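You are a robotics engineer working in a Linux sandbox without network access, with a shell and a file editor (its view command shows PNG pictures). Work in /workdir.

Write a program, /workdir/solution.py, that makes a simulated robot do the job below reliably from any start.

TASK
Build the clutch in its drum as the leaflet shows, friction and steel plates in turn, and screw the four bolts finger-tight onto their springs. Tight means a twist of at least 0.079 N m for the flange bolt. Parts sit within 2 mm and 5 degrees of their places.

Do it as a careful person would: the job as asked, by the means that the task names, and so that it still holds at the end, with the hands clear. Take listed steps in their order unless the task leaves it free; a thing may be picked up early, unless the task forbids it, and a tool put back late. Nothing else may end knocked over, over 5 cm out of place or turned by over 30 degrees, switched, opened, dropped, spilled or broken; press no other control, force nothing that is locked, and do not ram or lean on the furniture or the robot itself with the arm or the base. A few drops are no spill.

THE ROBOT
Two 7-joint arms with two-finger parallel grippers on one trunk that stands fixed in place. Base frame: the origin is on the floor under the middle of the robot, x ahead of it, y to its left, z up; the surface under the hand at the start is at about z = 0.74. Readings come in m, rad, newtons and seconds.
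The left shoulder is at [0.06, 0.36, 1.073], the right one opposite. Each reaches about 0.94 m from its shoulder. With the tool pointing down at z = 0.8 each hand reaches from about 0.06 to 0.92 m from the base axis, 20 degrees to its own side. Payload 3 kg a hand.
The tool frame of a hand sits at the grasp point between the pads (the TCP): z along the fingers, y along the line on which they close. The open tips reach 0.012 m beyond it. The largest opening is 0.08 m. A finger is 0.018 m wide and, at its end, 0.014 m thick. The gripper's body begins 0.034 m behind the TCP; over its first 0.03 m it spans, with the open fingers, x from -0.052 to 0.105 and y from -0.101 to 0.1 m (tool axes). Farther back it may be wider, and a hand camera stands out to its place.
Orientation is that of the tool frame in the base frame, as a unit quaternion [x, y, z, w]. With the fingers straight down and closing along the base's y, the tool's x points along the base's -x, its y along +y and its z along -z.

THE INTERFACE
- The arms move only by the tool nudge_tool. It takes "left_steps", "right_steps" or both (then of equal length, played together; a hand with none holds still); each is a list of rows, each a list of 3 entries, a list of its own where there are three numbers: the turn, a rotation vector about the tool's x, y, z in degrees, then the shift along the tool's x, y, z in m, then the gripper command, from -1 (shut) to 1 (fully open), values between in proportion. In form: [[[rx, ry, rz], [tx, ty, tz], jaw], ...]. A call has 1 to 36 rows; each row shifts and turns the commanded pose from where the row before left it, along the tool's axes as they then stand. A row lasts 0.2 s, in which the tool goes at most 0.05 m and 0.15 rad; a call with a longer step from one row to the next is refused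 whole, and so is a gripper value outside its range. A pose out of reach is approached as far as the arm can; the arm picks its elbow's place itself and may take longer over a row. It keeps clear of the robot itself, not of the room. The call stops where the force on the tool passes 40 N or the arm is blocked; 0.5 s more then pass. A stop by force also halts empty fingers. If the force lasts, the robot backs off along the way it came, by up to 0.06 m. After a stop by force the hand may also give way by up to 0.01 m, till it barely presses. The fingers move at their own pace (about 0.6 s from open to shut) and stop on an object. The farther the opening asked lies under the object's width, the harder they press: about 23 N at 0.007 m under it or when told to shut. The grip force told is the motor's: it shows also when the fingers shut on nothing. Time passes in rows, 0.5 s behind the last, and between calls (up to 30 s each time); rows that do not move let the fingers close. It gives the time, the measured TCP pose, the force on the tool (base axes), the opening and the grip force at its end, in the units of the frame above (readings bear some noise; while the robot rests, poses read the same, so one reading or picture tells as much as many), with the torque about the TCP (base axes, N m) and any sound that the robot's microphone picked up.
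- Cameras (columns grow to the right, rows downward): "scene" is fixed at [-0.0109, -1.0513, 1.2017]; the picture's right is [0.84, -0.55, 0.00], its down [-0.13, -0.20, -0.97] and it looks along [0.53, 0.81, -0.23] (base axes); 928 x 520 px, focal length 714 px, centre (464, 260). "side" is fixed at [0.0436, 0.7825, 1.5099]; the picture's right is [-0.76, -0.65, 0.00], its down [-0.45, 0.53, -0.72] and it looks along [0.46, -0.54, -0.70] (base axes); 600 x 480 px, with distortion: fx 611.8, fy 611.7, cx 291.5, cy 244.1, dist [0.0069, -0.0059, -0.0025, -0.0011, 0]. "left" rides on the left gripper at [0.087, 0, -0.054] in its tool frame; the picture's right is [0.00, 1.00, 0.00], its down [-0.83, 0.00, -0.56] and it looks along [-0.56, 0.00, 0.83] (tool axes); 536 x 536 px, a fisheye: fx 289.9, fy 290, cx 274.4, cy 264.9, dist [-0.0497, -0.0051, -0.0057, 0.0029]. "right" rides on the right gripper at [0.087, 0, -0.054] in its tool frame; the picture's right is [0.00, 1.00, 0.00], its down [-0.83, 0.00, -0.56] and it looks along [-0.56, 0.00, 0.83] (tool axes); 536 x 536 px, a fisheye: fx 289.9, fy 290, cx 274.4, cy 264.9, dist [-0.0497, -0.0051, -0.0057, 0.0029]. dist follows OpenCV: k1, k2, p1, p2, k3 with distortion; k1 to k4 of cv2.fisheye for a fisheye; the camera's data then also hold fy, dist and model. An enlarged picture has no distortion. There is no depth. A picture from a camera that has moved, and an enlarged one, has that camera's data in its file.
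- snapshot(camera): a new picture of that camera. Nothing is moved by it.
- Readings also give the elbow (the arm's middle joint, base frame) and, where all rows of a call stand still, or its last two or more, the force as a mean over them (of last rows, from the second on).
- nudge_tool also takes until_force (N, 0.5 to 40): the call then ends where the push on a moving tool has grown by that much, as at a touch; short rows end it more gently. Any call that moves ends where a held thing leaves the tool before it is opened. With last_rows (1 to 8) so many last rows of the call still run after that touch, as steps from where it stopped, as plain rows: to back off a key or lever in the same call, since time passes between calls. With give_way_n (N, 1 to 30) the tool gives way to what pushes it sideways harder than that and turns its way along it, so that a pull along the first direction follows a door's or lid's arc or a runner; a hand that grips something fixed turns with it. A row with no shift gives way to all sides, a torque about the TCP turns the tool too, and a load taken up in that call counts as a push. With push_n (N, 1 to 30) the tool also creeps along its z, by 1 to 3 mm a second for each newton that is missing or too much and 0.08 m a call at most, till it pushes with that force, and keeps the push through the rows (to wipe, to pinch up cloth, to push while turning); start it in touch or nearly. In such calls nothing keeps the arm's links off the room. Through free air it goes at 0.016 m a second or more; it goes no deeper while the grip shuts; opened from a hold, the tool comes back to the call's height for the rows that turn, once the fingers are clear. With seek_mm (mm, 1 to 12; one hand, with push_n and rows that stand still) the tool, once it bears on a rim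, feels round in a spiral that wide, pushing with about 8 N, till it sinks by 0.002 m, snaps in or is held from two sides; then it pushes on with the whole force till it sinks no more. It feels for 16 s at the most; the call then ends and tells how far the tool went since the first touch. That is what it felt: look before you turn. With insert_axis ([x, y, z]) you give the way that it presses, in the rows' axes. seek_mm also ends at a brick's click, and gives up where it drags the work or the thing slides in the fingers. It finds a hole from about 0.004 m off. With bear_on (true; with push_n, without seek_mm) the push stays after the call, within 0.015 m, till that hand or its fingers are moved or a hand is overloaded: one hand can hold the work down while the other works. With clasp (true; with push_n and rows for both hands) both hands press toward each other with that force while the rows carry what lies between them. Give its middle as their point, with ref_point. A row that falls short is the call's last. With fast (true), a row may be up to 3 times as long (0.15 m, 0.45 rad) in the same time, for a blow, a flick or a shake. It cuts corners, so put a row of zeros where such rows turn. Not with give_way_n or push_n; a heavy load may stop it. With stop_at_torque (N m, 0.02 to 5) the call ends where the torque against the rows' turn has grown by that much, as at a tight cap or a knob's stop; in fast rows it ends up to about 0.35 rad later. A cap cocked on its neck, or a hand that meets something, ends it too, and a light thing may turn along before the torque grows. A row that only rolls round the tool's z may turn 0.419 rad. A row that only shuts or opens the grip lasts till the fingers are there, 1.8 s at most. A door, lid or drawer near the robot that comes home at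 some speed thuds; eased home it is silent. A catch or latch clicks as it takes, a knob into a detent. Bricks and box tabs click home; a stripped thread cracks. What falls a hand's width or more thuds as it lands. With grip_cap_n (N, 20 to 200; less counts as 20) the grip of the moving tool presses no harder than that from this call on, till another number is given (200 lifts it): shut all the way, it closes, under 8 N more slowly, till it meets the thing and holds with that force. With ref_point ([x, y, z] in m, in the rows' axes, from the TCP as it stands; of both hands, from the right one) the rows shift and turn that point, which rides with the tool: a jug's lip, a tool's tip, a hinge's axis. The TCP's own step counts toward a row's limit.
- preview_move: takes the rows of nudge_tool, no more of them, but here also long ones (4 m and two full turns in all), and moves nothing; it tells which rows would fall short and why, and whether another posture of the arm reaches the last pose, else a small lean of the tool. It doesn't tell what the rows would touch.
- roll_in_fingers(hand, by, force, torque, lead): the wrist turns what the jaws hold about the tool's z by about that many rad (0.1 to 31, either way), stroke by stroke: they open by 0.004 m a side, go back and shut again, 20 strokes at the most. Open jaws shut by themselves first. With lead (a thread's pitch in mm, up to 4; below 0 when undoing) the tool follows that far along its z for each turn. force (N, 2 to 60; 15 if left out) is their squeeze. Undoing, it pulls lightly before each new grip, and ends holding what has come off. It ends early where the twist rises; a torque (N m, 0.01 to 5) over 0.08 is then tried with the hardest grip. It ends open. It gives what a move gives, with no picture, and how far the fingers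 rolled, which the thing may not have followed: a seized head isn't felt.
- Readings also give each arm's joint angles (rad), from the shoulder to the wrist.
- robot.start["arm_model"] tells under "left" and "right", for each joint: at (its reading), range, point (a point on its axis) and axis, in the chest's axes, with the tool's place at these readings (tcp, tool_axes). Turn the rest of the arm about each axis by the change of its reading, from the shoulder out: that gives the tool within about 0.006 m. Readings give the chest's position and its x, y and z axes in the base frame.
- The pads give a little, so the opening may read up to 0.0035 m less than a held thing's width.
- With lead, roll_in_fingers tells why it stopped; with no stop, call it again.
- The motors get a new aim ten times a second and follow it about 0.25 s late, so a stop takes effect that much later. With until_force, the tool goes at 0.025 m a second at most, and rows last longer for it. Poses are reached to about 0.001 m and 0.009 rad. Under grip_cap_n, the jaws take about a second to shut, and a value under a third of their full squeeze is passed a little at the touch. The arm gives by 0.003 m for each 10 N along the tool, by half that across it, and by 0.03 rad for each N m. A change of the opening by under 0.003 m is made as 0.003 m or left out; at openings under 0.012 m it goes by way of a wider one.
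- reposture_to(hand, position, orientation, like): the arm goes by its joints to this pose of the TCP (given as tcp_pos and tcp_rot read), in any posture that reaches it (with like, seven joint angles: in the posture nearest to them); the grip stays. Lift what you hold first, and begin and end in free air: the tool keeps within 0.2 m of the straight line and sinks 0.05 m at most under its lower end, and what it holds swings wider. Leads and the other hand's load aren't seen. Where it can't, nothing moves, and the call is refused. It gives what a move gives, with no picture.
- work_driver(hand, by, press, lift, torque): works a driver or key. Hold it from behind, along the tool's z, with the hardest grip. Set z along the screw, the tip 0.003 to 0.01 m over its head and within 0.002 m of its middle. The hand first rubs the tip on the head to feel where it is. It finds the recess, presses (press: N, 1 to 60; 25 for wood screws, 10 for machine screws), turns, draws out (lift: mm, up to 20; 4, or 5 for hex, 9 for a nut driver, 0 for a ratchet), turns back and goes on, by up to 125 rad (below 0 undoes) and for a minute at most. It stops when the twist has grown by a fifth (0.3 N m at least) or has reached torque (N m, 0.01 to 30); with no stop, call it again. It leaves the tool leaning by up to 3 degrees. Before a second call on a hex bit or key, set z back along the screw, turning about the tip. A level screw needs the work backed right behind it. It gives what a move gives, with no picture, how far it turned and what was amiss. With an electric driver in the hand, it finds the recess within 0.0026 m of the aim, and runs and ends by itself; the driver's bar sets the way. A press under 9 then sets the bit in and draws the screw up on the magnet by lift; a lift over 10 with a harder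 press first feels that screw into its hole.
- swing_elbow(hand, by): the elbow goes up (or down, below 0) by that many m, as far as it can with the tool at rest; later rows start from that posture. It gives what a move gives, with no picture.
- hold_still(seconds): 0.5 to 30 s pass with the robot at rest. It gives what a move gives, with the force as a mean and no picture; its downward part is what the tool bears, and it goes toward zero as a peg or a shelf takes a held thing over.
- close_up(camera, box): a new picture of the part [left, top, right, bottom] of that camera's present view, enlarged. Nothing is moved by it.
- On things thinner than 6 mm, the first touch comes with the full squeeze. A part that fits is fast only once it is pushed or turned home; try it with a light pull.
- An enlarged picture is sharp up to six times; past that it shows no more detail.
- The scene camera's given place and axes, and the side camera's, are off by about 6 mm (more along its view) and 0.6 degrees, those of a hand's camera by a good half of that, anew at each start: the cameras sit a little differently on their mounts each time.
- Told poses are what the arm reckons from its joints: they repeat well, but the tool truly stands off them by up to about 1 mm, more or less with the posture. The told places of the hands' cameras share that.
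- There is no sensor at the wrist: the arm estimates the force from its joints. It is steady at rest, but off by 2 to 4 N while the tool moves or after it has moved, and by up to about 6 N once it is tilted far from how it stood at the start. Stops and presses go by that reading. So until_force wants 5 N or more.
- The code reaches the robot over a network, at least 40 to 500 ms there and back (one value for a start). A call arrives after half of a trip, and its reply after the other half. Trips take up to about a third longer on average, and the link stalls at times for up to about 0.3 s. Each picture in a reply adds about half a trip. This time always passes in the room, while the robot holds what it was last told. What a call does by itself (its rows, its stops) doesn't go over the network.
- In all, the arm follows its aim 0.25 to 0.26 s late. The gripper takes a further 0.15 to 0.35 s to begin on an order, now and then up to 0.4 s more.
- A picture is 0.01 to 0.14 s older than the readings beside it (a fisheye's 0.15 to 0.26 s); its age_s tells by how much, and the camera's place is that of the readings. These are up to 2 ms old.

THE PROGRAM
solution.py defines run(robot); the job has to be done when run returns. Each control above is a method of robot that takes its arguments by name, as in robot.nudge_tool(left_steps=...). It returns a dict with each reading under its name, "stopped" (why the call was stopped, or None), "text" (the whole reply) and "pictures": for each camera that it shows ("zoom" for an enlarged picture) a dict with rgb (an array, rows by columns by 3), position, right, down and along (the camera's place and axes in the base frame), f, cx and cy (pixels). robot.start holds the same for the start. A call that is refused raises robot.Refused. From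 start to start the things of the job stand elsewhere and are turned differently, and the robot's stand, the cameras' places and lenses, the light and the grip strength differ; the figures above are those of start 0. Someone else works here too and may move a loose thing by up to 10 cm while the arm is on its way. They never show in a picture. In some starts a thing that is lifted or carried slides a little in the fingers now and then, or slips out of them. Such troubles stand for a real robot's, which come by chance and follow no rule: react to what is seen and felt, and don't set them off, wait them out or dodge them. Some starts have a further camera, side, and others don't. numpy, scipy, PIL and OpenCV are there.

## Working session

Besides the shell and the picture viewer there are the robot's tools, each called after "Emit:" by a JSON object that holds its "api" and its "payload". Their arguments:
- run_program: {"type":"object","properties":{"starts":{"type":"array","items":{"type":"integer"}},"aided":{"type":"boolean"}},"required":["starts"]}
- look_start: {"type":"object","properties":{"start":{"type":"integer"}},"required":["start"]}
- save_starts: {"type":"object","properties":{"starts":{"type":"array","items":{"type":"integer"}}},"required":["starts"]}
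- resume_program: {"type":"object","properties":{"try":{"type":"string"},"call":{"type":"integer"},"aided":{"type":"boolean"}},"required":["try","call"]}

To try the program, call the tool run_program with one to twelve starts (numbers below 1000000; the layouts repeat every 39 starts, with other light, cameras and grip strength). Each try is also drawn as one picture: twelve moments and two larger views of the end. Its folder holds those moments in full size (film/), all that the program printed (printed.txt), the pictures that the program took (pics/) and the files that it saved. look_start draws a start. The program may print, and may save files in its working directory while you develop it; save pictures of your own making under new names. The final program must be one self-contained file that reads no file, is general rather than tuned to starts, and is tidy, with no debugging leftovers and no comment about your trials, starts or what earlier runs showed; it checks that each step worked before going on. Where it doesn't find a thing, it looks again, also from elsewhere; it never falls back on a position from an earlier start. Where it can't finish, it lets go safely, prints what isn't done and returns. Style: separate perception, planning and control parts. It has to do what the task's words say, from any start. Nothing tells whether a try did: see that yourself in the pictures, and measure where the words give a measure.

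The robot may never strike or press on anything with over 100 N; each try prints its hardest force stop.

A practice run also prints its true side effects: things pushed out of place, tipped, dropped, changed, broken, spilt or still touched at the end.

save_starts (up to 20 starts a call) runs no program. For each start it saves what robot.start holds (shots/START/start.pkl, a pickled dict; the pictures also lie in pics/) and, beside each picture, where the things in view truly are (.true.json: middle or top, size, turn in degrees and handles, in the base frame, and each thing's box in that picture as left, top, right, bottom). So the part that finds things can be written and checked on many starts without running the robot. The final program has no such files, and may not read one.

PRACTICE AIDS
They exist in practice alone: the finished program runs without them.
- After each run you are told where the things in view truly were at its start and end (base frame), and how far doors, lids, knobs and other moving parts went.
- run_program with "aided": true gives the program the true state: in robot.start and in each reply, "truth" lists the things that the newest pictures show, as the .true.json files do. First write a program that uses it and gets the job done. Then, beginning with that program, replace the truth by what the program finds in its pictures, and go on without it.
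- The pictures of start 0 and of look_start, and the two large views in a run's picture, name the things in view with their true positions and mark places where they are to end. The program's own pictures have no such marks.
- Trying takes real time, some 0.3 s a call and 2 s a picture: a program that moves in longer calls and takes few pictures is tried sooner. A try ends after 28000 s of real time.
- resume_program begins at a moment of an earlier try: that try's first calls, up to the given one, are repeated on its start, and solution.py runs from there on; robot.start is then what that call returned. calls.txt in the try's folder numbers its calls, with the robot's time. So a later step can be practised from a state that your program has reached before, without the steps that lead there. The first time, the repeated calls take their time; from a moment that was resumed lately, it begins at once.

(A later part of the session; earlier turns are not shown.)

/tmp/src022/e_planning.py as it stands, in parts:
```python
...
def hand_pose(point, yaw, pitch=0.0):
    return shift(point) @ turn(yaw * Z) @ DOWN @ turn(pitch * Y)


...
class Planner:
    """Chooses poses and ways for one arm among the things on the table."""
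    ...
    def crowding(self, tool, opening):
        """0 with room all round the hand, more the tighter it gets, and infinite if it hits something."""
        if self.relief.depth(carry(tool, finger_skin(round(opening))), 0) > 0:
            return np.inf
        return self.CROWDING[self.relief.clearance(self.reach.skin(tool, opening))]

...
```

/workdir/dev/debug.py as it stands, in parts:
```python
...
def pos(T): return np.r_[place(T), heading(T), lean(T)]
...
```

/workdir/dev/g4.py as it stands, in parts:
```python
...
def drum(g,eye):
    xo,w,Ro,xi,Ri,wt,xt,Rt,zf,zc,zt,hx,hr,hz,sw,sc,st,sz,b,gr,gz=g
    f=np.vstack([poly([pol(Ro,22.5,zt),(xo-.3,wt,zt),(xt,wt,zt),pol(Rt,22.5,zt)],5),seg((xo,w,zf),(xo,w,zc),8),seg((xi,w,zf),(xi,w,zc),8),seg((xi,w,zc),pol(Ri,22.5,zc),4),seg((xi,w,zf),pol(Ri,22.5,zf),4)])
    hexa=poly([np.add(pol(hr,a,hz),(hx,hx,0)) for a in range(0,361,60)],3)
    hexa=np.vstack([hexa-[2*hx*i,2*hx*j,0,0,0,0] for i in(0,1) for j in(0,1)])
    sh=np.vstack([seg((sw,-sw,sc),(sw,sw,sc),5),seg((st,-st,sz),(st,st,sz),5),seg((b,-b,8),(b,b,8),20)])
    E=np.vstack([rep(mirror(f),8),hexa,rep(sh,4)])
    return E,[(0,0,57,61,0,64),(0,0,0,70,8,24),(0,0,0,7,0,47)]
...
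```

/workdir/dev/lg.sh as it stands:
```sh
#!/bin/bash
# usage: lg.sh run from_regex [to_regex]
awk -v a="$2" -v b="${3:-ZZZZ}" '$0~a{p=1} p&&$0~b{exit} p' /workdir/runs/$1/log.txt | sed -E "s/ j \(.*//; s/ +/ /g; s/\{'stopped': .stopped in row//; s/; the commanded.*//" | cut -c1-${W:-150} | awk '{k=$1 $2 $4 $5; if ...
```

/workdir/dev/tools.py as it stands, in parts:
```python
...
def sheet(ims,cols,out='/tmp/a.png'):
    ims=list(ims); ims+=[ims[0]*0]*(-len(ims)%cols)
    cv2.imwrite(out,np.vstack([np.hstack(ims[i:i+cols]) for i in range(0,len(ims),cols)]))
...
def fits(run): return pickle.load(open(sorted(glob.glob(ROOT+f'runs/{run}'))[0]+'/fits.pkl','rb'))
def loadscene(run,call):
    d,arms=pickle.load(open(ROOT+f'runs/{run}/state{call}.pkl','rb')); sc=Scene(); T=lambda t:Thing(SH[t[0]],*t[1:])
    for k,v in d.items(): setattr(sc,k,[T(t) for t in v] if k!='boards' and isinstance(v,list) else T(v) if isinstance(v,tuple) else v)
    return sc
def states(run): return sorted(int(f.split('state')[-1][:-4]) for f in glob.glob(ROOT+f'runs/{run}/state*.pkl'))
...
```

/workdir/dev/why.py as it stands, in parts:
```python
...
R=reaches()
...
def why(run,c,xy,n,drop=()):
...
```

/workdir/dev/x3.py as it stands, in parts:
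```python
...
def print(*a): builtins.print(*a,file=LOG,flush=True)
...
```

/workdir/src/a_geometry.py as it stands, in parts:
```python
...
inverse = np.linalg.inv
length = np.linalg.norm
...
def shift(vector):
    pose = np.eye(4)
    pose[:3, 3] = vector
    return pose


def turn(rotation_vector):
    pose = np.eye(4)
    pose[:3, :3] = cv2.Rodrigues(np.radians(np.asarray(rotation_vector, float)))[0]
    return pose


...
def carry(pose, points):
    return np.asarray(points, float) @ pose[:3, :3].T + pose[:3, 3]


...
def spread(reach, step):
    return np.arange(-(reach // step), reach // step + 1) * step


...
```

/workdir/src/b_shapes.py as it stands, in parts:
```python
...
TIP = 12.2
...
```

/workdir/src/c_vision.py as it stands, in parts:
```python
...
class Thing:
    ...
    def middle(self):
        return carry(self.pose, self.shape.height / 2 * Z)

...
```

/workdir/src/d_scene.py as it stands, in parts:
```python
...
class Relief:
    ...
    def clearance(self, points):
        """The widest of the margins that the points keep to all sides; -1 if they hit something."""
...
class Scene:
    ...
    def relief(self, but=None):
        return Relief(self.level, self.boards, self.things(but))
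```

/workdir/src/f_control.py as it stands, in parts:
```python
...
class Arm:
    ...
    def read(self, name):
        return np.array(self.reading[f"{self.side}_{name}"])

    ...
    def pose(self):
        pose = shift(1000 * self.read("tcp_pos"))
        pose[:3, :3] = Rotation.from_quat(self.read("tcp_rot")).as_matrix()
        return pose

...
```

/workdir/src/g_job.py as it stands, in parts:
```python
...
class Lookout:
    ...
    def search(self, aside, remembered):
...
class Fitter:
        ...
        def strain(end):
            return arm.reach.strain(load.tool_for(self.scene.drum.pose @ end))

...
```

View /workdir/runs/024_start17/film.png

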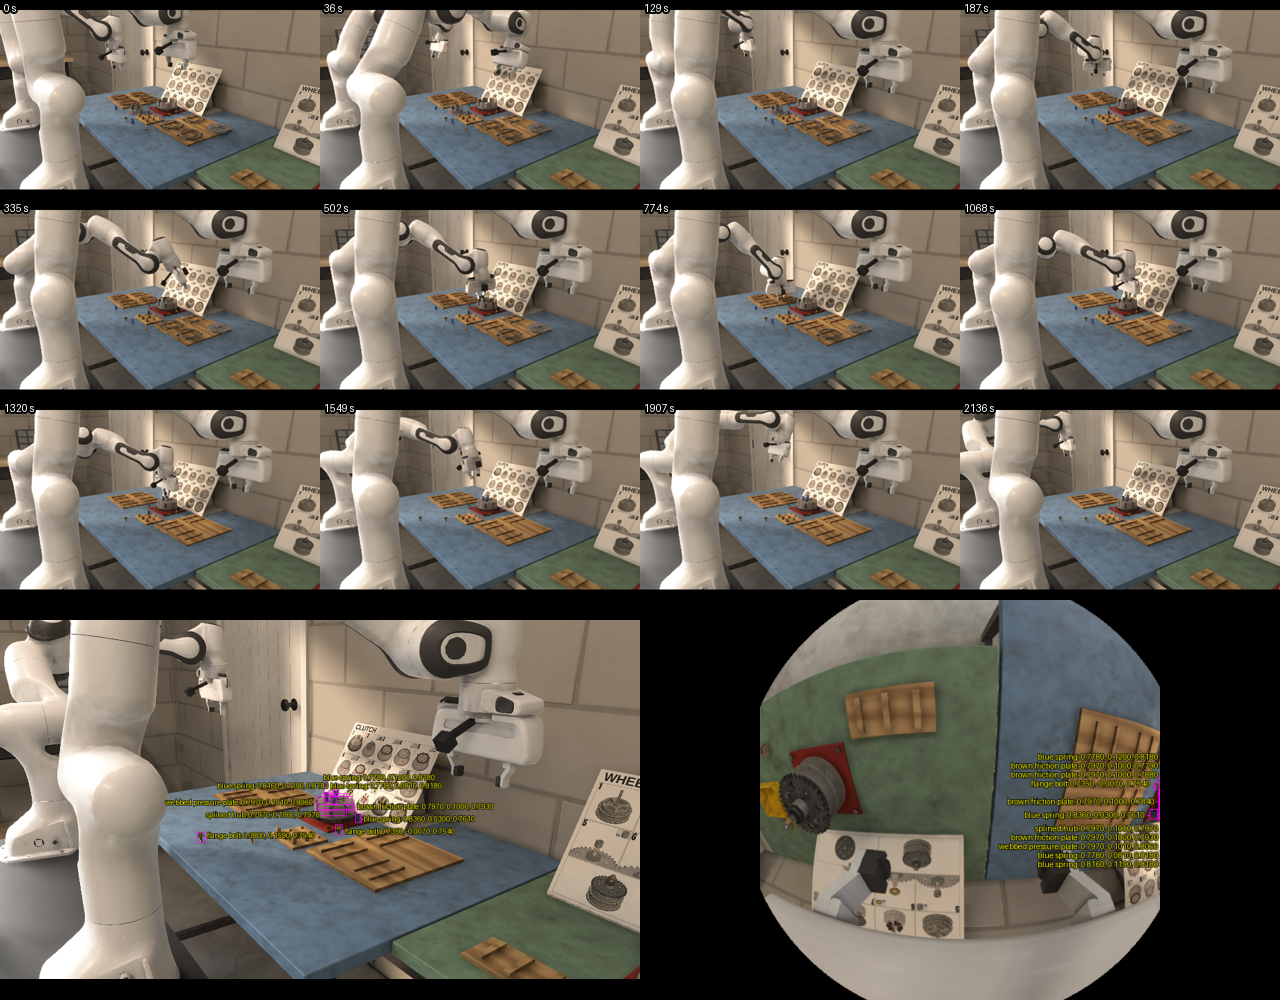

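```bash
cd /workdir; cat dev/simplan.py dev/why.py dev/show.py dev/multi.py; ls runs/024_start17/state*; dev/lg.sh 024_start17 "PART 13" "c581"
```

```text
exec(open('/workdir/dev/tools.py').read())
R=reaches()
def simulate(sc,name):
    out=[]; t00=time.process_time()
    while not sc.built and (t:=plan_ahead(sc,R,[])): out.append('AHEAD '+tell(t)); t.thing.pose=t.goal
    out.append(f'{time.process_time()-t00:.0f}s')
    for shape in ORDER[len(sc.built):]:
        things=[t for t in sc.loose if t.shape is shape]
        for k in range(6):
            t0=time.process_time(); t=things and plan_next(things,sc,R,[]); dt=time.process_time()-t0
            if not t or t.cost>9 and shape.small: out.append(tell(t)+f' {dt:.0f}s')
            if not t: print(name,*out,shape.name,sep=' | '); return
            if t.to_seat:
                sc.loose.remove(t.thing); sc.built.append(built_in(shape,inverse(sc.drum.pose)@t.goal,sc)); break
            t.thing.pose=t.goal
    print(name,*out,f'{time.process_time()-t00:.0f}s',sep=' | ')
if __name__=='__main__':
  for a in sys.argv[1:]:
    run,_,c=a.partition(':'); simulate(loadscene(run,c or states(run)[0]),a)
exec(open('/workdir/dev/tools.py').read())
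R=reaches()
def advance(sc,n,keep):
    for shape in ORDER[len(sc.built):n]:
        t=[t for t in sc.loose if t.shape is shape and t is not keep][0]; seat=seats(shape,sc.built)[0]; sc.loose.remove(t); sc.built.append(built_in(shape,seat,sc))
def why(run,c,xy,n,drop=()):
    sc=loadscene(run,c or states(run)[0]); near=lambda xy:min(sc.loose,key=lambda t:length(t.middle[:2]-xy)); th=near(xy)
    for d in drop: sc.loose.remove(near(d))
    advance(sc,n,th); rel=sc.relief(th); print(run,th.shape.name,pos(th.pose),'axis',axis(th.pose),'drum',place(sc.drum.pose)[:2],'leaf',pos(sc.leaflet.pose)[[0,1,3]])
    for r in R:
        P=Planner(r,rel); C=collections.Counter(); ok=[]
        for g in grasps(th.shape):
            for s in alike_poses(th.shape,th.pose,10):
                tool=s@g.tool; o=g.width+5
                if abs(tool[2,1])>.36 or lean(tool@DOWN)>64: continue
                if rel.depth(carry(tool,finger_skin(round(o))),0)>0: C['finger']+=1
                elif rel.depth(carry(tool,HAND_SKIN),0)>0: C['hand']+=1
                elif rel.depth(r.skin(tool,o),0)>0: C['wrist']+=1
                elif np.isinf(r.strain(tool)): C['strain']+=1
                elif np.isinf(c:=P.roomiest(s[None],g,P.awkwardness(th,tool[None]),np.inf)[0]): C['wayin']+=1
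                else: ok.append((round(c+g.cost,1),g.width,round(lean(g.tool@DOWN)),round(heading(tool@DOWN)),round(lean(tool@DOWN))))
        print('  ',r.side,dict(C),len(ok),[tuple(map(float,o)) for o in sorted(ok)[:3]])
    H=rel.layers[0].reshape(rel.CELLS); i,j=(th.middle[:2]-rel.CORNER).astype(int)
    im=cv2.applyColorMap(np.uint8(np.sqrt((H[i-130:i+130,j-130:j+130]-sc.level).clip(0)/265)*255),cv2.COLORMAP_TURBO)
    for p in carry(th.pose,th.shape.skin): im[int(p[0]-rel.CORNER[0])-i+130,int(p[1]-rel.CORNER[1])-j+130]=255
    return im[::-1,::-1]
if __name__=='__main__':
  sheet([why('018_start3',644,(778,57),0),why('018_start4',0,(813,-17),8,[(798,-27)]),why('018_start5',0,(864,192),10),why('018_start10',0,(808,147),14),why('018_start37',0,(789,45),10)],5)
# usage: show.py run cols k items...   (item: fN fit, vN view)
exec(open('/workdir/dev/tools.py').read())
run,cols,k=sys.argv[1],int(sys.argv[2]),float(sys.argv[3]); d=sorted(glob.glob(ROOT+f'runs/{run}'))[0]
F=pickle.load(open(d+'/fits.pkl','rb')) if os.path.exists(d+'/fits.pkl') else []
S={s.name:s for s in globals().values() if isinstance(s,Shape)}; ims=[]
for it in sys.argv[4:]:
    a,_,b=it[1:].partition('-')
    for n in range(int(a),int(b or a)+1):
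        new=[draw(loadview(run,n),k=k)] if it[0]=='v' else [draw(loadview(run,i),[Thing(S[F[n][0]],F[n][1])],k=k) for i in F[n][2]]
        for im in new: cv2.putText(im,it[0]+str(n),(3,14),0,.5,(0,255,255))
        ims+=new
sheet(ims,cols)
# usage: multi.py cols size run:start:fit ...
exec(open('/workdir/dev/tools.py').read())
ims=[]; n=int(sys.argv[2])
for a in sys.argv[3:]:
    r,s,f=a.split(':'); run=f'{r}_start{s}'; F=fits(run)[int(f)]
    v=loadview(run,F[2][0]); k=n/max(v.size); im=draw(v,[Thing(SH[F[0]],F[1])],k=k); out=np.zeros((n+2,n+2,3),np.uint8); out[:im.shape[0],:im.shape[1]]=im
    cv2.putText(out,a+f' {F[3]:.2f}',(3,14),0,.5,(0,255,255)); ims.append(out)
sheet(ims,int(sys.argv[1]))
runs/024_start17/state141.pkl
runs/024_start17/state168.pkl
runs/024_start17/state196.pkl
runs/024_start17/state222.pkl
runs/024_start17/state271.pkl
runs/024_start17/state298.pkl
runs/024_start17/state340.pkl
runs/024_start17/state365.pkl
runs/024_start17/state391.pkl
runs/024_start17/state437.pkl
runs/024_start17/state462.pkl
runs/024_start17/state489.pkl
runs/024_start17/state514.pkl
runs/024_start17/state52.pkl
runs/024_start17/state580.pkl
runs/024_start17/state645.pkl
runs/024_start17/state685.pkl
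runs/024_start17/state721.pkl
runs/024_start17/state74.pkl
runs/024_start17/state782.pkl
runs/024_start17/state818.pkl
runs/024_start17/state854.pkl
c514 PART 13 spring t 1394.00 cpu 239.95
c520 fit 258 bolt [161, 162] (794.6 6.2 739.4 14.2 0.4) s 0.85 
c520 pick bol left cost 16.37 grasp 4.13 w 12 firm (794.1 5.7 775.0 -135.8 35.4) -> (380.4 160.0 776.2 0.0 35.0)
c524 fit 259 bolt [163] (795.0 5.0 739.8 14.3 0.4) s 0.86 
c528 feel l miss (-0.1 -0.5 -0.5) F (0.9 -1.4 0.7)
c530 held gap 11.20
c533 fit 260 bolt [164] (379.9 161.5 766.1 29.6 1.9) s 0.90 
c533 slid (0.3 0.7 -0.5 -1.2 0.9 -0.8)
c538 feel l miss (-0.2 0.1 -0.1) F (-0.7 -1.6 1.7)
c538 let go (379.6 160.2 740.0 -0.2 0.3) tool (-0.7 34.1)
c540 SETBACK the spring cannot be brought to the drum
c576 fit 273 bolt [188, 189] (493.2 71.6 738.7 38.5 0.1) s 0.82 
c580 fit 274 bolt [190, 191] (380.3 159.7 739.0 28.9 0.3) s 0.83 
c580 SURVEY level 740.58 rails 7 spr(836,31,L2,0.78) bol(734,-7,L1,0.75) bol(739,222,L1,0.73) bol(493,72,L0,0.82) bol(380,160,L0,0.83)
c580 PART 13 spring t 1573.20 cpu 278.58
c580 SETBACK the spring cannot be brought to the drum
c616 fit 287 bolt [215, 216] (735.4 -6.8 738.1 51.7 0.6) s 0.80 
c645 SURVEY level 740.58 rails 7 bol(739,222,L0,0.76) bol(382,161,L0,0.69) bol(495,73,L0,0.67) bol(735,-7,L1,0.80) spr(836,32,L2,0.72)
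c645 PART 13 spring t 1697.60 cpu 307.73
c645 SETBACK the spring cannot be brought to the drum
c680 fit 313 bolt [263, 264] (380.2 159.7 739.0 29.3 0.1) s 0.85 
c685 fit 314 spring [265, 266] (835.7 31.0 747.1 -0.0 0.8) s 0.77 
c685 SURVEY level 740.58 rails 7 bol(739,221,L0,0.77) bol(735,-6,L1,0.70) bol(492,72,L1,0.63) bol(380,160,L0,0.85) spr(836,31,L1,0.77)
c685 PART 13 spring t 1783.00 cpu 325.90
c685 SETBACK the spring cannot be brought to the drum
c721 fit 327 bolt [290, 291] (492.9 71.6 738.9 37.6 0.5) s 0.77 
c721 SURVEY level 740.58 rails 7 spr(836,31,L1,0.76) bol(739,221,L0,0.74) bol(736,-2,L1,0.68) bol(380,161,L0,0.64) bol(493,72,L1,0.77)
c721 PART 13 spring t 1853.20 cpu 342.81
c721 SETBACK the spring cannot be brought to the drum
c782 SURVEY level 740.58 rails 7 bol(740,222,L1,0.75) bol(380,163,L1,0.75) bol(735,-6,L1,0.72) bol(493,75,L1,0.66) spr(836,31,L1,0.74)
c782 PART 13 spring t 1967.20 cpu 368.95
c782 SETBACK the spring cannot be brought to the drum
c818 fit 365 spring [361, 362] (835.6 30.8 747.4 -0.0 1.2) s 0.76 
c818 SURVEY level 740.58 rails 7 bol(739,222,L0,0.78) bol(735,-6,L1,0.68) bol(381,161,L2,0.66) bol(493,74,L1,0.62) spr(835,31,L1,0.76)
c818 PART 13 spring t 2045.00 cpu 386.93
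c818 SETBACK the spring cannot be brought to the drum
c854 fit 378 bolt [386, 387] (493.0 71.4 738.4 38.9 0.2) s 0.82 
c854 SURVEY level 740.58 rails 7 spr(836,31,L1,0.79) bol(739,222,L0,0.75) bol(735,-6,L1,0.68) bol(381,160,L2,0.67) bol(493,71,L0,0.82)
c854 PART 13 spring t 2116.40 cpu 404.12
c854 SETBACK the spring cannot be brought to the drum
c858 DONE left 5 t 2135.90
```

```bash
cd /workdir; cat > /tmp/w.py <<'E'
__name__='x'
exec(open('/workdir/dev/why.py').read())
a=why('024_start17',580,(836,31),13)
b=why('024_start17',52,(836,31),0)
c=why('024_start17',52,(836,31),0,[(795,5)])
sheet([cv2.resize(x,None,fx=1.6,fy=1.6) for x in (a,b,c)],3,'/tmp/b.png')
E
python /tmp/w.py; python dev/show.py 024_start17 2 1 f314
```

```text
024_start17 spring [836.19  31.27 748.59   0.     2.05] axis [-0.03  0.01  1.  ] drum [796.82 100.29] leaf [898.68 101.4    1.38]
   left {'finger': 29500, 'hand': 1427, 'strain': 93} 0 []
   right {'finger': 29500, 'hand': 1427, 'strain': 93} 0 []
024_start17 spring [836.02  30.4  748.74   0.     2.13] axis [-0.03  0.02  1.  ] drum [796.82 100.29] leaf [898.68 101.4    1.38]
   left {'finger': 29218, 'strain': 201, 'hand': 1601} 0 []
   right {'finger': 29218, 'strain': 201, 'hand': 1601} 0 []
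024_start17 spring [836.02  30.4  748.74   0.     2.13] axis [-0.03  0.02  1.  ] drum [796.82 100.29] leaf [898.68 101.4    1.38]
   left {'finger': 29218, 'strain': 201, 'hand': 1601} 0 []
   right {'finger': 29218, 'strain': 201, 'hand': 1601} 0 []
```

View /tmp/b.png

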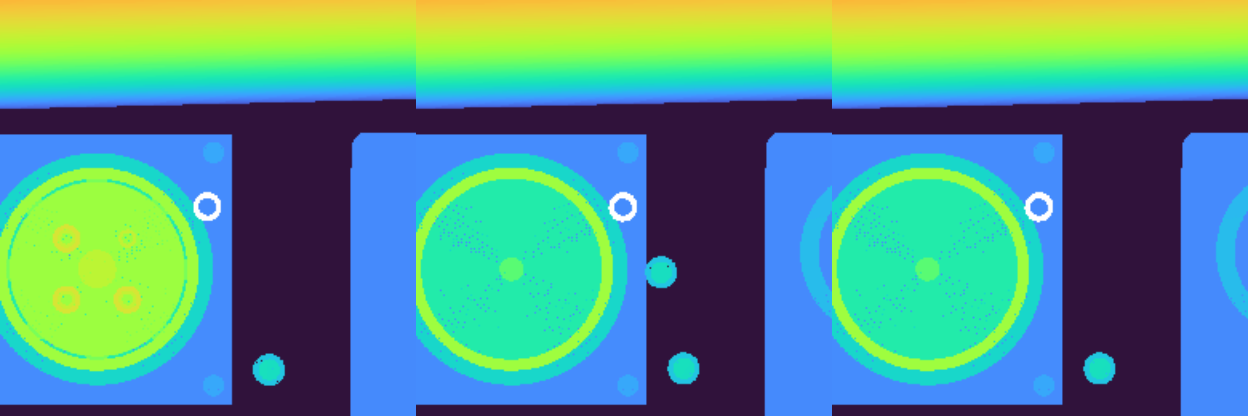

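View /tmp/a.png

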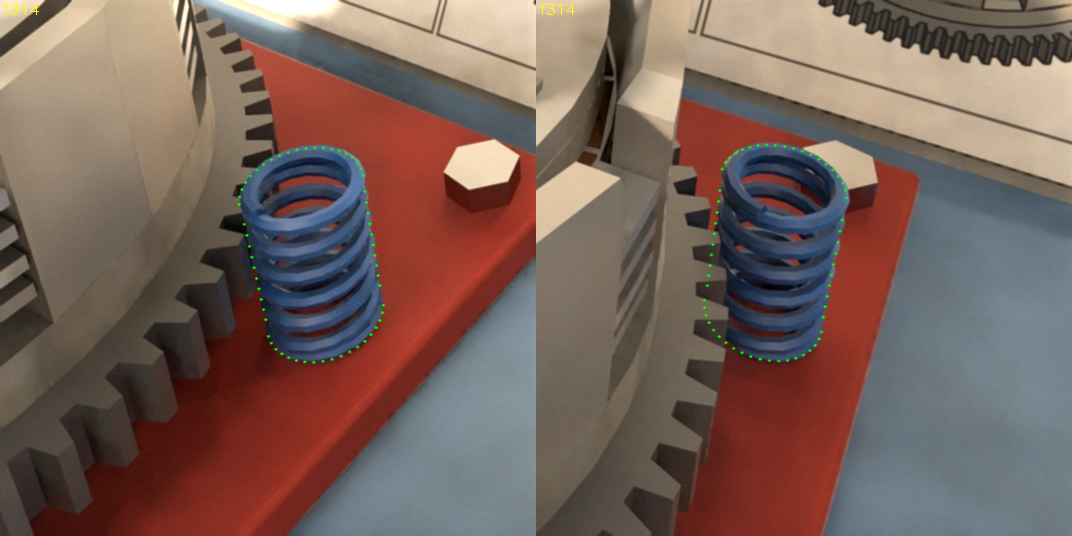

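```bash
cd /workdir; cat > /tmp/w.py <<'E'
__name__='x'
exec(open('/workdir/dev/why.py').read())
for c in (52,580):
    sc=loadscene('024_start17',c); th=min(sc.loose,key=lambda t:length(t.middle[:2]-(836,31))); rel=sc.relief(th)
    skin=carry(th.pose,th.shape.skin[::7])
    for r in R:
        P=Planner(r,rel); ok=[]; C=collections.Counter()
        for yaw,pitch,roll,aside,depth in itertools.product(range(0,360,10),spread(45,15),spread(30,5),spread(9,3),(-7,-5,-3,-1,1,3,5)):
            tool=hand_pose(skin.mean(0),yaw,pitch)@turn(roll*X)@shift((aside,0,depth-TIP))
            if np.isinf(r.strain(tool)): C['strain']+=1; continue
            x,y,z=carry(inverse(tool),skin).T
            low,high=np.sort(y[(abs(x)<9)&(z<TIP)])[[0,-1]]
            tool=tool@shift((low+high)/2*Y)
            cr=P.crowding(tool,high-low+5)
            if np.isinf(cr): C['hit']+=1; continue
            ok.append((round(float(cr+r.strain(tool)),1),yaw,pitch,roll,aside,depth,round(high-low,1),cr))
        print(c,r.side,dict(C),len(ok))
        for o in sorted(ok)[:6]+sorted(ok,key=lambda o:(abs(o[3]),o[0]))[:6]: print('   ',*o)
E
python /tmp/w.py
```

```text
52 left {'strain': 131055, 'hit': 29469} 0
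52 right {'strain': 143474, 'hit': 16935} 115
    2.3 130 0 30 9 -7 17.4 0
    2.5 130 0 30 6 -7 18.3 0.3
    2.6 130 0 30 6 -5 20.0 0.3
    2.6 310 0 -30 -9 -7 17.4 0
    2.7 130 0 30 9 -5 19.1 0.3
    2.9 310 0 -30 -6 -7 18.3 0.3
    6.1 100 -15 20 9 -7 16.5 2
    5.5 130 0 25 6 -7 18.3 0.3
    5.6 130 0 25 3 -7 18.3 1
    5.8 130 0 25 9 -7 16.9 0
    5.8 310 0 -25 -6 -7 18.3 0.3
    5.9 310 0 -25 -3 -7 18.3 1
580 left {'hit': 29535, 'strain': 130989} 0
580 right {'strain': 143656, 'hit': 16766} 102
    2.3 130 0 30 9 -7 17.4 0
    2.4 130 0 30 9 -5 19.1 0
    2.6 130 0 30 6 -7 18.3 0.3
    3.2 130 0 30 3 -7 18.3 1
    3.4 130 0 30 6 -5 20.0 1
    3.5 130 0 30 6 -3 20.7 1
    8.5 100 -15 20 9 -7 16.5 4
    6.0 130 0 25 3 -7 18.3 1
    6.0 130 0 25 6 -7 18.3 0.3
    6.3 310 0 -25 -3 -7 18.3 1
    6.5 130 0 25 9 -7 16.9 0
    6.9 130 0 25 3 -5 19.0 1
```

```bash
cd /workdir; W=190 dev/lg.sh 024_start18 "PART 14" "PART 15"; W=190 dev/lg.sh 024_start18 "PART 17" | grep -v -E "feel|fit.*drum" | head -90
```

```text
c486 PART 14 bolt t 1199.80 cpu 221.52
c490 fit 241 bolt [163, 164] (508.7 88.8 739.7 -4.4 0.2) s 0.85 
c490 pick bol left cost 0.53 grasp 0.00 w 12 firm seat (508.7 88.9 772.4 25.6 0.2) -> (778.3 220.1 850.7 -0.1 0.0)
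c492 fit 242 bolt [165] (508.5 88.5 740.2 -4.8 0.2) s 0.89 
c495 feel l miss (-0.6 -0.2 -0.3) F (1.2 1.3 -1.7)
c497 held gap 11.10
c499 fit 243 bolt [166] (779.3 219.6 839.3 29.7 0.8) s 0.86 
c499 slid (-0.3 -0.3 -0.1 0.6 -0.2 0.0)
c500 fit 244 drum [167] (797.1 201.3 740.9 -0.1 0.0) s 0.76 
c500 play 0.28 0.13 -0.03
c505 feel l miss (-0.1 -0.4 1.0) F (1.5 -0.1 1.5)
c506 ! roll_in_fingers {'left_mean force': [1.14, -1.6, -1.97], 'right_mean force': [-1.66, -0.18, 1.25], 'fingers rolled': 19.548, 'strokes': 7}
c507 feel l miss (-0.1 -0.0 -1.1) F (0.5 -1.1 -0.1)
c508 ! roll_in_fingers {'stopped': 'the force on the tool passed its limit at 40 N (the readings are from after the stop)
c508 SETBACK the fingers lost the bolt
c510 ! nudge_tool  4 (left hand): the held thing left the tool
c510 SETBACK a part slipped out of the left hand
c517 fit 245 bolt [168, 169] (777.8 220.3 815.3 48.5 0.2) s 0.72 
c521 feel l miss (0.9 -0.2 0.3) F (1.3 0.4 0.6)
c522 ! roll_in_fingers {'left_mean force': [1.2, -1.12, -1.62], 'right_mean force': [-1.82, -0.03, 0.45], 'stops so far': '1, the hardest at 40 N', 'fingers rolled': 16.93, 'strokes': 6}
c523 feel l miss (-0.4 0.1 0.1) F (1.5 -0.4 -1.8)
c524 ! roll_in_fingers {'stopped': 'the twist at the wrist rose to the torque asked for', 'left_mean force': [1.01, -1.8, -0.98], 'right_mean force': [-1.34, -0.58, 0.23], 'stops so far': '1
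c525 feel l miss (-0.3 0.4 0.3) F (1.3 -1.2 -1.1)
c526 ! roll_in_fingers {'stopped': 'the twist at the wrist rose to the torque asked for', 'left_mean force': [1.3, -0.83, -0.76], 'right_mean force': [-1.38, -0.53, 0.29], 'stops so far': '1
c526 let go (777.8 220.3 815.3 48.5 0.2) tool (-132.5 0.1)
c533 fit 246 bolt [170, 171] (778.2 220.2 811.3 17.6 0.4) s 0.69 
c533 seated True
c645 PART 17 bolt t 2021.00 cpu 264.46
c649 fit 293 bolt [214, 215] (783.6 80.9 739.9 -8.6 0.6) s 0.70 
c649 pick bol left cost 2.81 grasp 0.00 w 12 firm seat (783.5 81.2 772.6 81.4 0.6) -> (816.5 220.1 850.7 -0.1 0.0)
c651 fit 294 bolt [216] (781.6 84.0 741.7 -8.5 0.6) s 0.06 
c651 SETBACK the bolt has moved
c687 fit 330 bolt [240, 241] (835.5 68.6 767.7 -78.4 179.6) s 0.80 
c687 SURVEY level 740.37 rails 7 bol(836,69,L179,0.80)
c687 PART 17 bolt t 2107.20 cpu 298.98
c691 fit 331 bolt [242, 243] (835.7 68.4 768.8 -131.7 178.7) s 0.76 
c691 pick bol left cost 33.43 grasp 16.73 w 18.91 (833.9 69.9 757.7 140.0 15.0) -> (421.8 79.7 757.3 -10.0 15.0)
c693 fit 332 bolt [244] (836.1 68.3 768.5 -136.3 178.9) s 0.88 
c699 held gap 17.20
c700 ! nudge_tool  4 (left hand): the held thing left the tool
c700 SETBACK a part slipped out of the left hand
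c738 fit 367 bolt [268, 269] (834.5 69.0 767.6 -165.7 178.0) s 0.63 
c738 SURVEY level 740.37 rails 7 bol(835,69,L180,0.64)
c738 PART 17 bolt t 2235.90 cpu 336.13
c742 fit 368 bolt [270, 271] (835.2 69.1 768.2 134.5 178.6) s 0.81 
c742 pick bol left cost 38.11 grasp 21.14 w 18.56 (840.9 65.8 759.5 -30.0 15.0) -> (406.1 -76.7 759.6 30.0 15.0)
c744 fit 369 bolt [272] (834.4 69.3 768.4 138.6 178.7) s 0.71 
c748 held gap 16.70
c750 ! nudge_tool  8 (left hand): the force on the tool changed by as much as was asked
c750 let go (400.1 -80.9 767.8 -146.5 178.5) tool (30.2 14.9)
c757 fit 370 bolt [273, 274] (399.6 -80.9 767.8 -64.0 179.4) s 0.78 
c757 pick bol left cost 47.39 grasp 8.62 w 19 firm (403.0 -80.4 756.6 6.9 39.6) -> (394.8 -83.0 755.6 30.0 28.0)
c759 fit 371 bolt [275] (399.3 -81.0 768.8 -132.8 179.4) s 0.92 
c764 held gap 17.40
c766 fit 372 bolt [276] (384.6 -89.4 782.2 30.0 111.6) s 0.91 
c766 slid (0.8 -0.1 -0.3 -0.0 -0.5 -0.0)
c771 ! nudge_tool  3 (left hand): the force on the tool changed by as much as was asked
c771 let go (385.8 -89.2 756.6 30.1 111.9) tool (30.1 27.8)
c778 fit 373 bolt [277, 278] (385.7 -91.3 754.1 62.8 106.0) s 0.78 
c778 pick bol left cost 15.85 grasp 7.75 w 19 firm seat (401.4 -81.4 756.1 32.4 46.0) -> (816.5 227.1 835.2 -90.1 60.0)
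c780 fit 374 bolt [279] (385.7 -91.5 754.0 62.5 106.0) s 0.75 
c784 held gap 17.40
c785 ! nudge_tool  13 (left hand): the held thing left the tool
c785 SETBACK a part slipped out of the left hand
c793 fit 375 bolt [280, 281] (815.1 219.4 810.3 -78.2 2.2) s 0.32 
c793 seated False
c826 fit 404 bolt [305, 306] (410.0 -96.6 754.6 135.8 105.6) s 0.75 
c826 SURVEY level 740.37 rails 7 bol(419,-87,L106,0.75)
c826 PART 17 bolt t 2465.70 cpu 391.48
c830 fit 417 bolt [307, 308] (410.2 -96.5 753.8 136.1 104.9) s 0.70 
c830 pick bol left cost 17.60 grasp 7.75 w 19 firm seat (422.8 -83.0 756.1 47.1 44.9) -> (816.5 227.1 835.2 -90.1 60.0)
c832 fit 418 bolt [309] (410.1 -97.0 754.5 136.9 105.2) s 0.75 
c838 held gap 17.40
c841 fit 419 bolt [310] (817.1 221.2 838.0 -61.9 1.2) s 0.79 
c841 slid (0.5 0.0 -0.8 -0.1 1.3 0.2)
c842 play 0.28 0.13 -0.03
c847 let go (816.6 219.9 818.2 -90.0 0.1) tool (-89.8 61.4)
c855 ! roll_in_fingers {'left_mean force': [2.38, -0.62, -1.79], 'right_mean force': [-0.52, -0.93, 0.9], 'stops so far': '1, the hardest at 40 N', 'fingers rolled': 17.628, 'strokes': 7}
c857 ! roll_in_fingers {'left_mean force': [1.75, 0.14, -1.29], 'right_mean force': [-0.05, -0.14, 0.67], 'stops so far': '1, the hardest at 40 N', 'fingers rolled': 15.882, 'strokes': 6}
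c859 ! roll_in_fingers {'stopped': 'the twist at the wrist rose to the torque asked for', 'left_mean force': [2.19, 1.56, -0.88], 'right_mean force': [-0.35, 0.54, 0.25], 'stops so far': '1,
c861 ! roll_in_fingers {'stopped': 'the twist at the wrist rose to the torque asked for', 'left_mean force': [2.56, -0.29, -1.65], 'right_mean force': [-0.35, 0.44, 0.38], 'stops so far': '1
c861 let go (816.6 219.9 818.2 -90.0 0.1) tool (-51.6 0.1)
c868 fit 421 bolt [312, 313] (816.2 220.2 812.3 -81.5 0.7) s 0.81 
c868 seated True
c871 DONE left 0 t 2767.00
```

```bash
cd /workdir; cp -r src /tmp/src024; cat dev/ed.py; for s in 6 7 8 12 14 16 18; do echo -n "$s: "; grep -A1 "roll_in_fingers" runs/024_start$s/log.txt | python -c "
import sys,re
o=''
for l in sys.stdin:
    if l.startswith('--'): o+=' | '
    elif 'roll_in' in l:
        m=re.search(r'rolled\W+([\d.]+)',l); o+=' %.1f'%(float(m[1])/6.283 if m else -1)+('T' if 'torque asked' in l else 'S' if 'at about' in l else 'X' if 'stopped' in l else '')
    elif 'feel' in l: o+='('+re.search(r'miss \(\S+ \S+ (\S+)\)',l)[1]+')'
print(o)"; done; grep -h "^c50[68] " runs/024_start18/log.txt | cut -c1-900;  W=190 dev/lg.sh 024_start12 "PART 7" "PART 8" | grep -v "fit.*drum"| head -70
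```

```text
import re
def sub(f,a,b,n=1):
    f='/workdir/'+f; s=open(f).read(); assert s.count(a)>=1,(f,a); assert n==0 or s.count(a)==n,(f,a,s.count(a)); open(f,'w').write(s.replace(a,b))
def between(f,a,b,new):
    f='/workdir/'+f; s=open(f).read(); i=s.index(a); j=s.index(b,i+1) if b else len(s); open(f,'w').write(s[:i]+new+s[j:])
6:  3.1(-0.1) 2.5(-0.4) 0.6T(-0.1) 0.0T |  3.1(0.1) 2.5(0.2) 0.3T(-0.0) 0.0T |  3.1(-0.6) 2.5(-0.3) 0.6T(0.1) 0.0T |  3.1(0.5) 2.5(-0.2) 0.6T(-0.1) 0.0T
7:  3.1(0.0) 2.5(-0.9) 0.5T(0.5) 0.0T |  3.1(-0.1) 2.5(-0.2) 0.3T(-0.3) 0.0T |  3.1(-0.8) 2.5(-1.2) 0.5T(0.1) 0.0T |  3.1(0.6) 2.5(-0.4) 0.6T(0.1) 0.0T
8:  3.1(0.1) 2.5(-0.4) 0.5T(-0.1) 0.0T |  3.1(0.6) 2.5(0.2) 0.3T(-0.8) 0.0T |  3.1(-0.1) 2.5(0.2) 0.5T(-0.0) 0.0T |  3.1(-0.0) 2.5(-0.0) 0.3T(0.2) 0.0T
12:  3.1(-0.2) 2.5(-0.2) 0.6T(-0.0) 0.0T |  3.1(-0.4) 2.5(-0.4) 0.3T(0.4) 0.0T |  3.1(-0.5) 2.5(-0.5) 0.5T(-0.6) 0.0T |  3.1(-0.4) 2.5(-0.2) 0.4T(0.4) 0.0T
14:  3.1(0.2) 2.5(-0.0) 0.6T(0.3) 0.0T |  3.1(-0.0) 2.5(0.1) 0.2T(-0.3) 0.0T |  3.1(-0.0) 2.5(0.2) 0.4T(-0.2) 0.0T |  3.3(-0.1) 2.5(0.1) 0.2T(0.2) 0.0T
16:  3.1(-0.1) 2.5(-0.4) 0.5T(0.6) 0.0T |  3.1(0.3) 2.5(-0.3) 0.3T(-0.1) 0.0T |  3.1(0.3) 2.5(-0.0) 0.4T(0.7) 0.0T |  3.1(-0.2) 2.5(0.0) 0.5T(-0.1) 0.0T
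18:  3.1(-1.1) 0.0X |  2.7(0.1) 0.3T(0.3) 0.0T |  3.1(0.3) 2.5(-0.3) 0.3T(0.1) 0.0T |  3.1(-0.1) 2.5(0.1) 0.5T(0.6) 0.0T |  2.8(-0.2) 2.5(-0.3) 0.7T(-0.2) 0.0T
c506     ! roll_in_fingers {'left_mean force': [1.14, -1.6, -1.97], 'right_mean force': [-1.66, -0.18, 1.25], 'fingers rolled': 19.548, 'strokes': 7}
c508     ! roll_in_fingers {'stopped': 'the force on the tool passed its limit at 40 N (the readings are from after the stop); the commanded pose is now the measured one', 'stops so far': '1, the hardest at 40 N', 'fingers rolled': 0.0, 'strokes': 0}
c508 SETBACK the fingers lost the bolt
c329 PART 7 friction plate t 835.20 cpu 149.58
c331 fit 232 fricti [117] (757.6 481.2 756.3 28.0 0.1) s 0.91 
c331 pick fri left cost 3.37 grasp 0.00 w 17.50 firm seat (807.8 465.9 765.9 73.0 0.1) -> (746.8 198.0 818.8 -0.0 0.0)
c333 fit 233 fricti [118] (757.7 481.2 755.9 28.0 0.0) s 0.90 
c337 ! nudge_tool  3 (left hand): the force on the tool changed by as much as was asked
c337 feel l miss (0.3 -0.5 23.5) F (-1.5 0.8 0.9)
c337 SETBACK the fingers met something on their way to the friction plate
c369 SURVEY level 739.74 rails 7 lif(743,330,L1,0.82) fri(757,481,L0,0.82) spr(668,152,L1,0.82) bol(694,367,L0,0.79) spr(453,461,L1,0.77) spr(478,87,L1,0.76) pre(766,-220,L9,0.75) spr(667,26
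c369 PART 7 friction plate t 905.70 cpu 160.07
c371 fit 255 fricti [142] (757.7 481.0 756.1 28.0 0.1) s 0.89 
c371 pick fri left cost 3.44 grasp 0.00 w 17.50 firm seat (807.9 465.6 765.8 -107.0 0.1) -> (746.8 303.0 818.8 -0.0 0.0)
c373 fit 256 fricti [143] (757.7 481.0 755.6 28.0 0.0) s 0.91 
c377 ! nudge_tool  3 (left hand): the force on the tool changed by as much as was asked
c377 feel l miss (0.1 -0.1 23.0) F (-1.1 0.9 0.1)
c377 SETBACK the fingers met something on their way to the friction plate
c409 SURVEY level 739.74 rails 7 spr(666,273,L3,0.88) spr(479,87,L1,0.88) spr(453,461,L2,0.87) lif(743,331,L1,0.86) spr(668,152,L1,0.81) fri(757,481,L0,0.80) bol(693,367,L0,0.78) pre(766,-22
c409 PART 7 friction plate t 980.20 cpu 170.75
c411 fit 280 fricti [167] (757.3 481.2 756.4 28.0 0.1) s 0.87 
c411 pick fri left cost 3.85 grasp 3.00 w 17.50 firm seat (732.7 527.6 767.7 28.0 0.1) -> (746.8 303.0 820.3 -0.0 0.0)
c413 fit 281 fricti [168] (757.3 481.3 756.1 28.0 0.0) s 0.85 
c414 feel l miss (-0.1 0.4 0.8) F (-2.7 0.7 2.1)
c416 ! nudge_tool  5 (left hand): the held thing left the tool
c416 SETBACK a part slipped out of the left hand
c449 SURVEY level 739.74 rails 7 spr(666,273,L3,0.86) spr(478,86,L2,0.85) spr(668,152,L1,0.82) bol(694,368,L0,0.81) pre(766,-220,L9,0.76) spr(452,460,L1,0.75) bol(785,123,L1,0.74) bol(380,-1
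c449 PART 7 friction plate t 1049.80 cpu 183.19
c451 fit 305 fricti [192] (756.2 484.0 756.2 28.3 0.2) s 0.92 
c451 pick fri left cost 5.35 grasp 3.33 w 17.50 firm seat (705.8 498.3 767.5 73.3 9.9) -> (746.1 303.0 820.2 -0.0 10.0)
c453 fit 306 fricti [193] (755.8 484.0 755.8 28.3 0.1) s 0.84 
c455 feel l miss (0.3 -0.2 -0.1) F (0.4 1.9 1.3)
c457 held gap 17.20
c459 fit 307 fricti [194] (747.8 250.8 831.3 0.2 0.6) s 0.63 
c459 slid (-0.1 0.2 0.0 -0.1 0.0 0.0)
c460 play -0.38 -0.27 -0.14
c465 feel l miss (-0.2 0.1 0.5) F (-0.7 1.1 0.8)
c465 let go (746.4 250.5 809.1 -0.2 0.2) tool (-0.6 9.9)
c472 fit 309 fricti [196, 197] (746.7 250.2 790.0 -0.1 0.1) s 0.84 
c472 seated True
```

```bash
cd /workdir; W=190 dev/lg.sh 024_start14 "PART 10" "PART 11" | grep -v "fit.*drum"| head -40
```

```text
c368 PART 10 spring t 982.70 cpu 133.37
c372 fit 243 spring [126, 127] (661.0 219.2 738.5 0.0 0.8) s 0.78 
c372 pick spr left cost 1.50 grasp 0.00 w 16.40 firm seat (661.2 218.9 765.6 -7.5 0.8) -> (728.1 118.9 830.8 -0.0 0.0)
c374 fit 244 spring [128] (660.9 219.0 738.7 2.5 0.7) s 0.85 
c377 feel l miss (-0.0 -0.6 -0.6) F (-1.7 1.3 1.8)
c378 SETBACK the fingers did not close on the spring
c410 SURVEY level 739.36 rails 7 bol(811,6,L1,0.79) spr(695,-11,L0,0.79) bol(671,97,L1,0.78) spr(460,-57,L1,0.77) spr(705,29,L1,0.73) bol(492,359,L1,0.69) bol(500,61,L1,0.68) spr(571,239,L1,
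c410 PART 10 spring t 1062.20 cpu 146.73
c414 fit 268 spring [152, 153] (568.6 240.3 739.7 0.0 0.9) s 0.76 
c414 pick spr left cost 1.44 grasp 0.00 w 16.40 firm seat (568.7 239.9 766.8 0.0 0.9) -> (728.1 118.9 830.8 -0.0 0.0)
c416 fit 269 spring [154] (568.2 240.1 739.1 0.0 0.8) s 0.83 
c420 feel l miss (-0.1 -0.3 -0.5) F (-0.5 1.3 2.4)
c422 held gap 15.60
c424 fit 270 spring [155] (728.0 118.1 830.6 -80.2 1.1) s 0.84 
c424 slid (-0.3 -0.3 -0.1 0.9 -0.1 0.0)
c425 play 0.29 0.08 0.47
c430 feel l miss (0.4 0.0 1.1) F (-1.2 0.9 3.5)
c430 let go (728.7 119.4 803.1 0.6 0.6) tool (0.2 0.6)
c437 fit 272 spring [157, 158] (729.5 119.6 803.2 -0.0 1.2) s 0.86 
c437 seated True
```

```bash
cd /workdir; cat > /tmp/w.py <<'E'
__name__='x'
exec(open('/workdir/dev/why.py').read())
sc=loadscene('024_start12',329); print(pos(sc.leaflet.pose),sc.leaflet.support)
th=min(sc.loose,key=lambda t:length(t.middle[:2]-(757,481))); rel=sc.relief(th)
for yaw in (73,-107):
  for z in (765.9,789):
    tool=hand_pose((807.8,465.9,z),yaw); sk=R[0].skin(tool,31)
    d=carry(inverse(sc.leaflet.pose@shift(3*Z)@turn(30*Y)),sk)
    near=abs(d[:,1])<215
    print(yaw,z,rel.clearance(sk),'dist to sheet',-d[near,0].max(), 'ignoring ends',-d[:,0].max(), d[d[:,0].argmax()], R[0].strain(tool))
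E
python /tmp/w.py; grep -E "^c(33[4-8]|37[4-8]) " runs/024_start12/log.txt | cut -c1-400; sed -n '334,339p' runs/024_start12/calls.txt | cut -c1-300; grep leafle runs/024_start12/log.txt; python dev/show.py 024_start12 3 0.45 f$(grep leafle runs/024_start12/log.txt | awk '{print $3}')
```

```text
[833.28 163.64 740.62  -2.87   0.02] 0.42105263157894735
73 765.9 3 dist to sheet 76.35670815031938 ignoring ends -30.373949664292468 [ 30.37 299.48  80.1 ] 0.5601791573945811
73 789 8 dist to sheet 87.90577757773434 ignoring ends -18.824880236877505 [ 18.82 299.49 100.11] 0.5243981315138588
-107 765.9 3 dist to sheet 162.56713688188697 ignoring ends -30.373949664292468 [ 30.37 299.48  80.1 ] 0.5601791573945807
-107 789 8 dist to sheet 174.11620630930187 ignoring ends -18.824880236877505 [ 18.82 299.49 100.11] 0.5243981315138584
c337     ! nudge_tool {'stopped': "stopped in row 3 (left hand): the force on the tool changed by as much as was asked; the commanded pose now lies on the row's line, as far along as the tool got", 'stopped in row 3 (left hand)': "the force on the tool changed by as much as was asked; the commanded pose now lies on the row's line, as far along as the tool got"}
c337     feel l miss (0.3 -0.5 23.5) F (-1.5 0.8 0.9) j (0.0 1.0 -0.3 1.2 0.3 0.9 1.0)
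c337 SETBACK the fingers met something on their way to the friction plate
c377     ! nudge_tool {'stopped': "stopped in row 3 (left hand): the force on the tool changed by as much as was asked; the commanded pose now lies on the row's line, as far along as the tool got", 'stopped in row 3 (left hand)': "the force on the tool changed by as much as was asked; the commanded pose now lies on the row's line, as far along as the tool got"}
c377     feel l miss (0.1 -0.1 23.0) F (-1.1 0.9 0.1) j (-0.3 1.0 0.2 1.2 -0.2 0.9 -1.9)
c377 SETBACK the fingers met something on their way to the friction plate
334 851.1 s nudge_tool
335 854.3 s nudge_tool
336 857.4 s nudge_tool
337 858.8 s nudge_tool
338 860.1 s nudge_tool
339 862.3 s nudge_tool
c39     fit 1 leafle [10, 21, 28] (833.3 163.6 740.6 -2.9 0.0) s 0.42 
```

View /tmp/a.png

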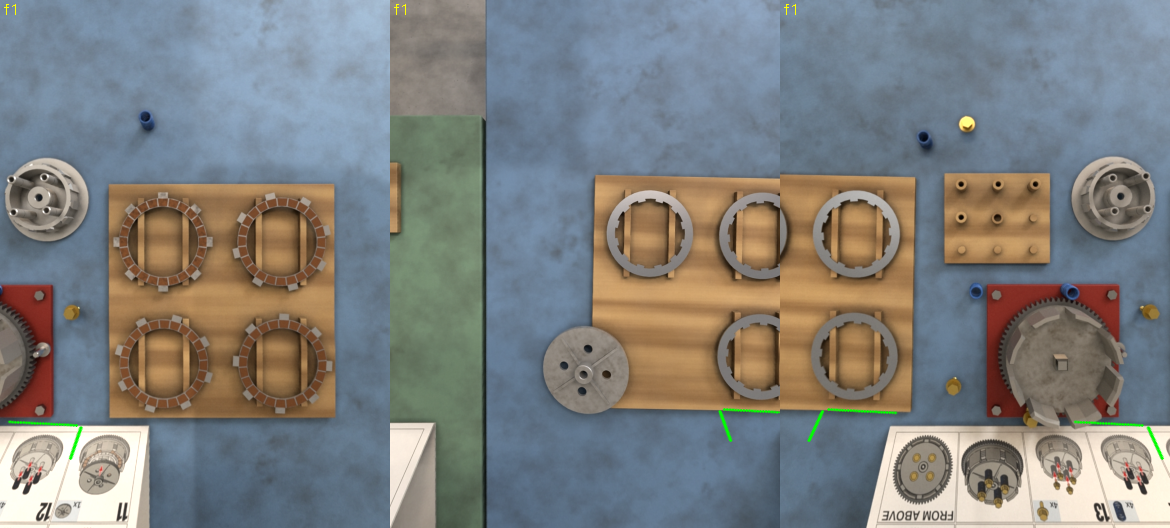

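```bash
cd /workdir; cat > /tmp/w.py <<'E'
exec(open('/workdir/dev/tools.py').read())
for d in sorted(glob.glob('runs/01[89]_start*')+glob.glob('runs/02[0-4]_start*')):
    run=d[5:]
    try: F=[f for f in fits(run) if f[0]=='leaflet']; sc=loadscene(run,states(run)[0])
    except Exception: continue
    if F: print(run,F[0][2],pos(F[0][1])[:4]-pos(sc.drum.pose)[:4],round(F[0][3],2))
E
python /tmp/w.py
```

```text
018_start10 [10, 21, 28] [106.21  -0.61   0.36  -0.17] 0.79
018_start11 [10, 21, 28] [113.77   6.43  -0.18  -0.03] 0.69
018_start15 [10, 21, 28] [109.05   5.21  -0.11   1.85] 0.65
018_start20 [10, 21, 28] [98.63  1.12  0.34 -0.  ] 0.64
018_start3 [10, 21, 28] [102.61 -32.34   0.5   -1.47] 0.66
018_start31 [10, 21, 28] [98.76 -0.72 -0.01 -0.5 ] 0.63
018_start37 [10, 21, 28] [107.14  -3.09  -0.24  -0.31] 0.72
018_start4 [10, 21, 28] [107.17  50.95   0.82  -0.23] 0.74
018_start5 [10, 21, 28] [107.46  -3.71   0.68  -0.22] 0.78
018_start9 [10, 21, 28] [106.    44.59   0.49   0.55] 0.82
021_start10 [10, 21, 28] [106.8   -0.45  -0.51  -0.41] 0.84
021_start11 [10, 21, 28] [113.92   6.39   0.01  -0.09] 0.7
021_start13 [10, 21, 28] [114.39 -45.39   0.25   0.4 ] 0.76
021_start26 [10, 21, 28] [106.88  18.27   0.24   0.17] 0.75
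021_start37 [10, 21, 28] [96.7   0.1   0.13  0.21] 0.7
021_start4 [10, 21, 28] [107.65  50.79   0.18  -0.3 ] 0.77
021_start5 [10, 21, 28] [98.18 -0.97  0.31 -0.08] 0.76
021_start9 [10, 21, 28] [106.37  44.36   0.29   0.47] 0.81
022_start19 [10, 21, 28] [97.88  0.99  0.19  0.04] 0.78
022_start32 [10, 21, 28] [102.86   9.25   0.1   -0.37] 0.73
022_start33 [10, 21, 28] [104.26 -25.05  -0.15   0.88] 0.72
022_start43 [10, 21, 28] [107.73  51.99  -0.04  -0.32] 0.76
022_start49 [10, 21, 28] [105.84  -0.2    0.24  -0.24] 0.77
022_start50 [10, 21, 28] [104.56   9.14   0.42   0.12] 0.73
022_start54 [10, 21, 28] [103.19   5.32  -0.09   0.24] 0.72
022_start59 [10, 21, 28] [97.89 -0.57  0.47 -0.1 ] 0.55
023_start32 [10, 21, 28] [102.98   9.36   0.1   -0.2 ] 0.69
023_start33 [10, 21, 28] [104.07 -24.91   0.34   0.95] 0.7
023_start49 [10, 21, 28] [104.97   0.3   -0.4   -0.64] 0.72
024_start12 [10, 21, 28] [ 86.49 -86.85   0.49  -2.85] 0.42
024_start14 [10, 21, 28] [98.29  0.09  0.56  0.04] 0.74
024_start16 [10, 21, 28] [102.23   2.58   0.72  -0.67] 0.8
024_start17 [10, 21, 28] [101.87   1.11  -0.33   1.38] 0.67
024_start18 [10, 21, 28] [ 96.86 -22.91   0.66  -3.04] 0.69
024_start6 [10, 21, 28] [86.67 87.59  0.73  3.9 ] 0.35
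024_start7 [10, 21, 28] [ 90.07 -87.98  -1.65  -2.76] 0.41
024_start8 [10, 21, 28] [97.75 -0.2   0.62  0.08] 0.69
```

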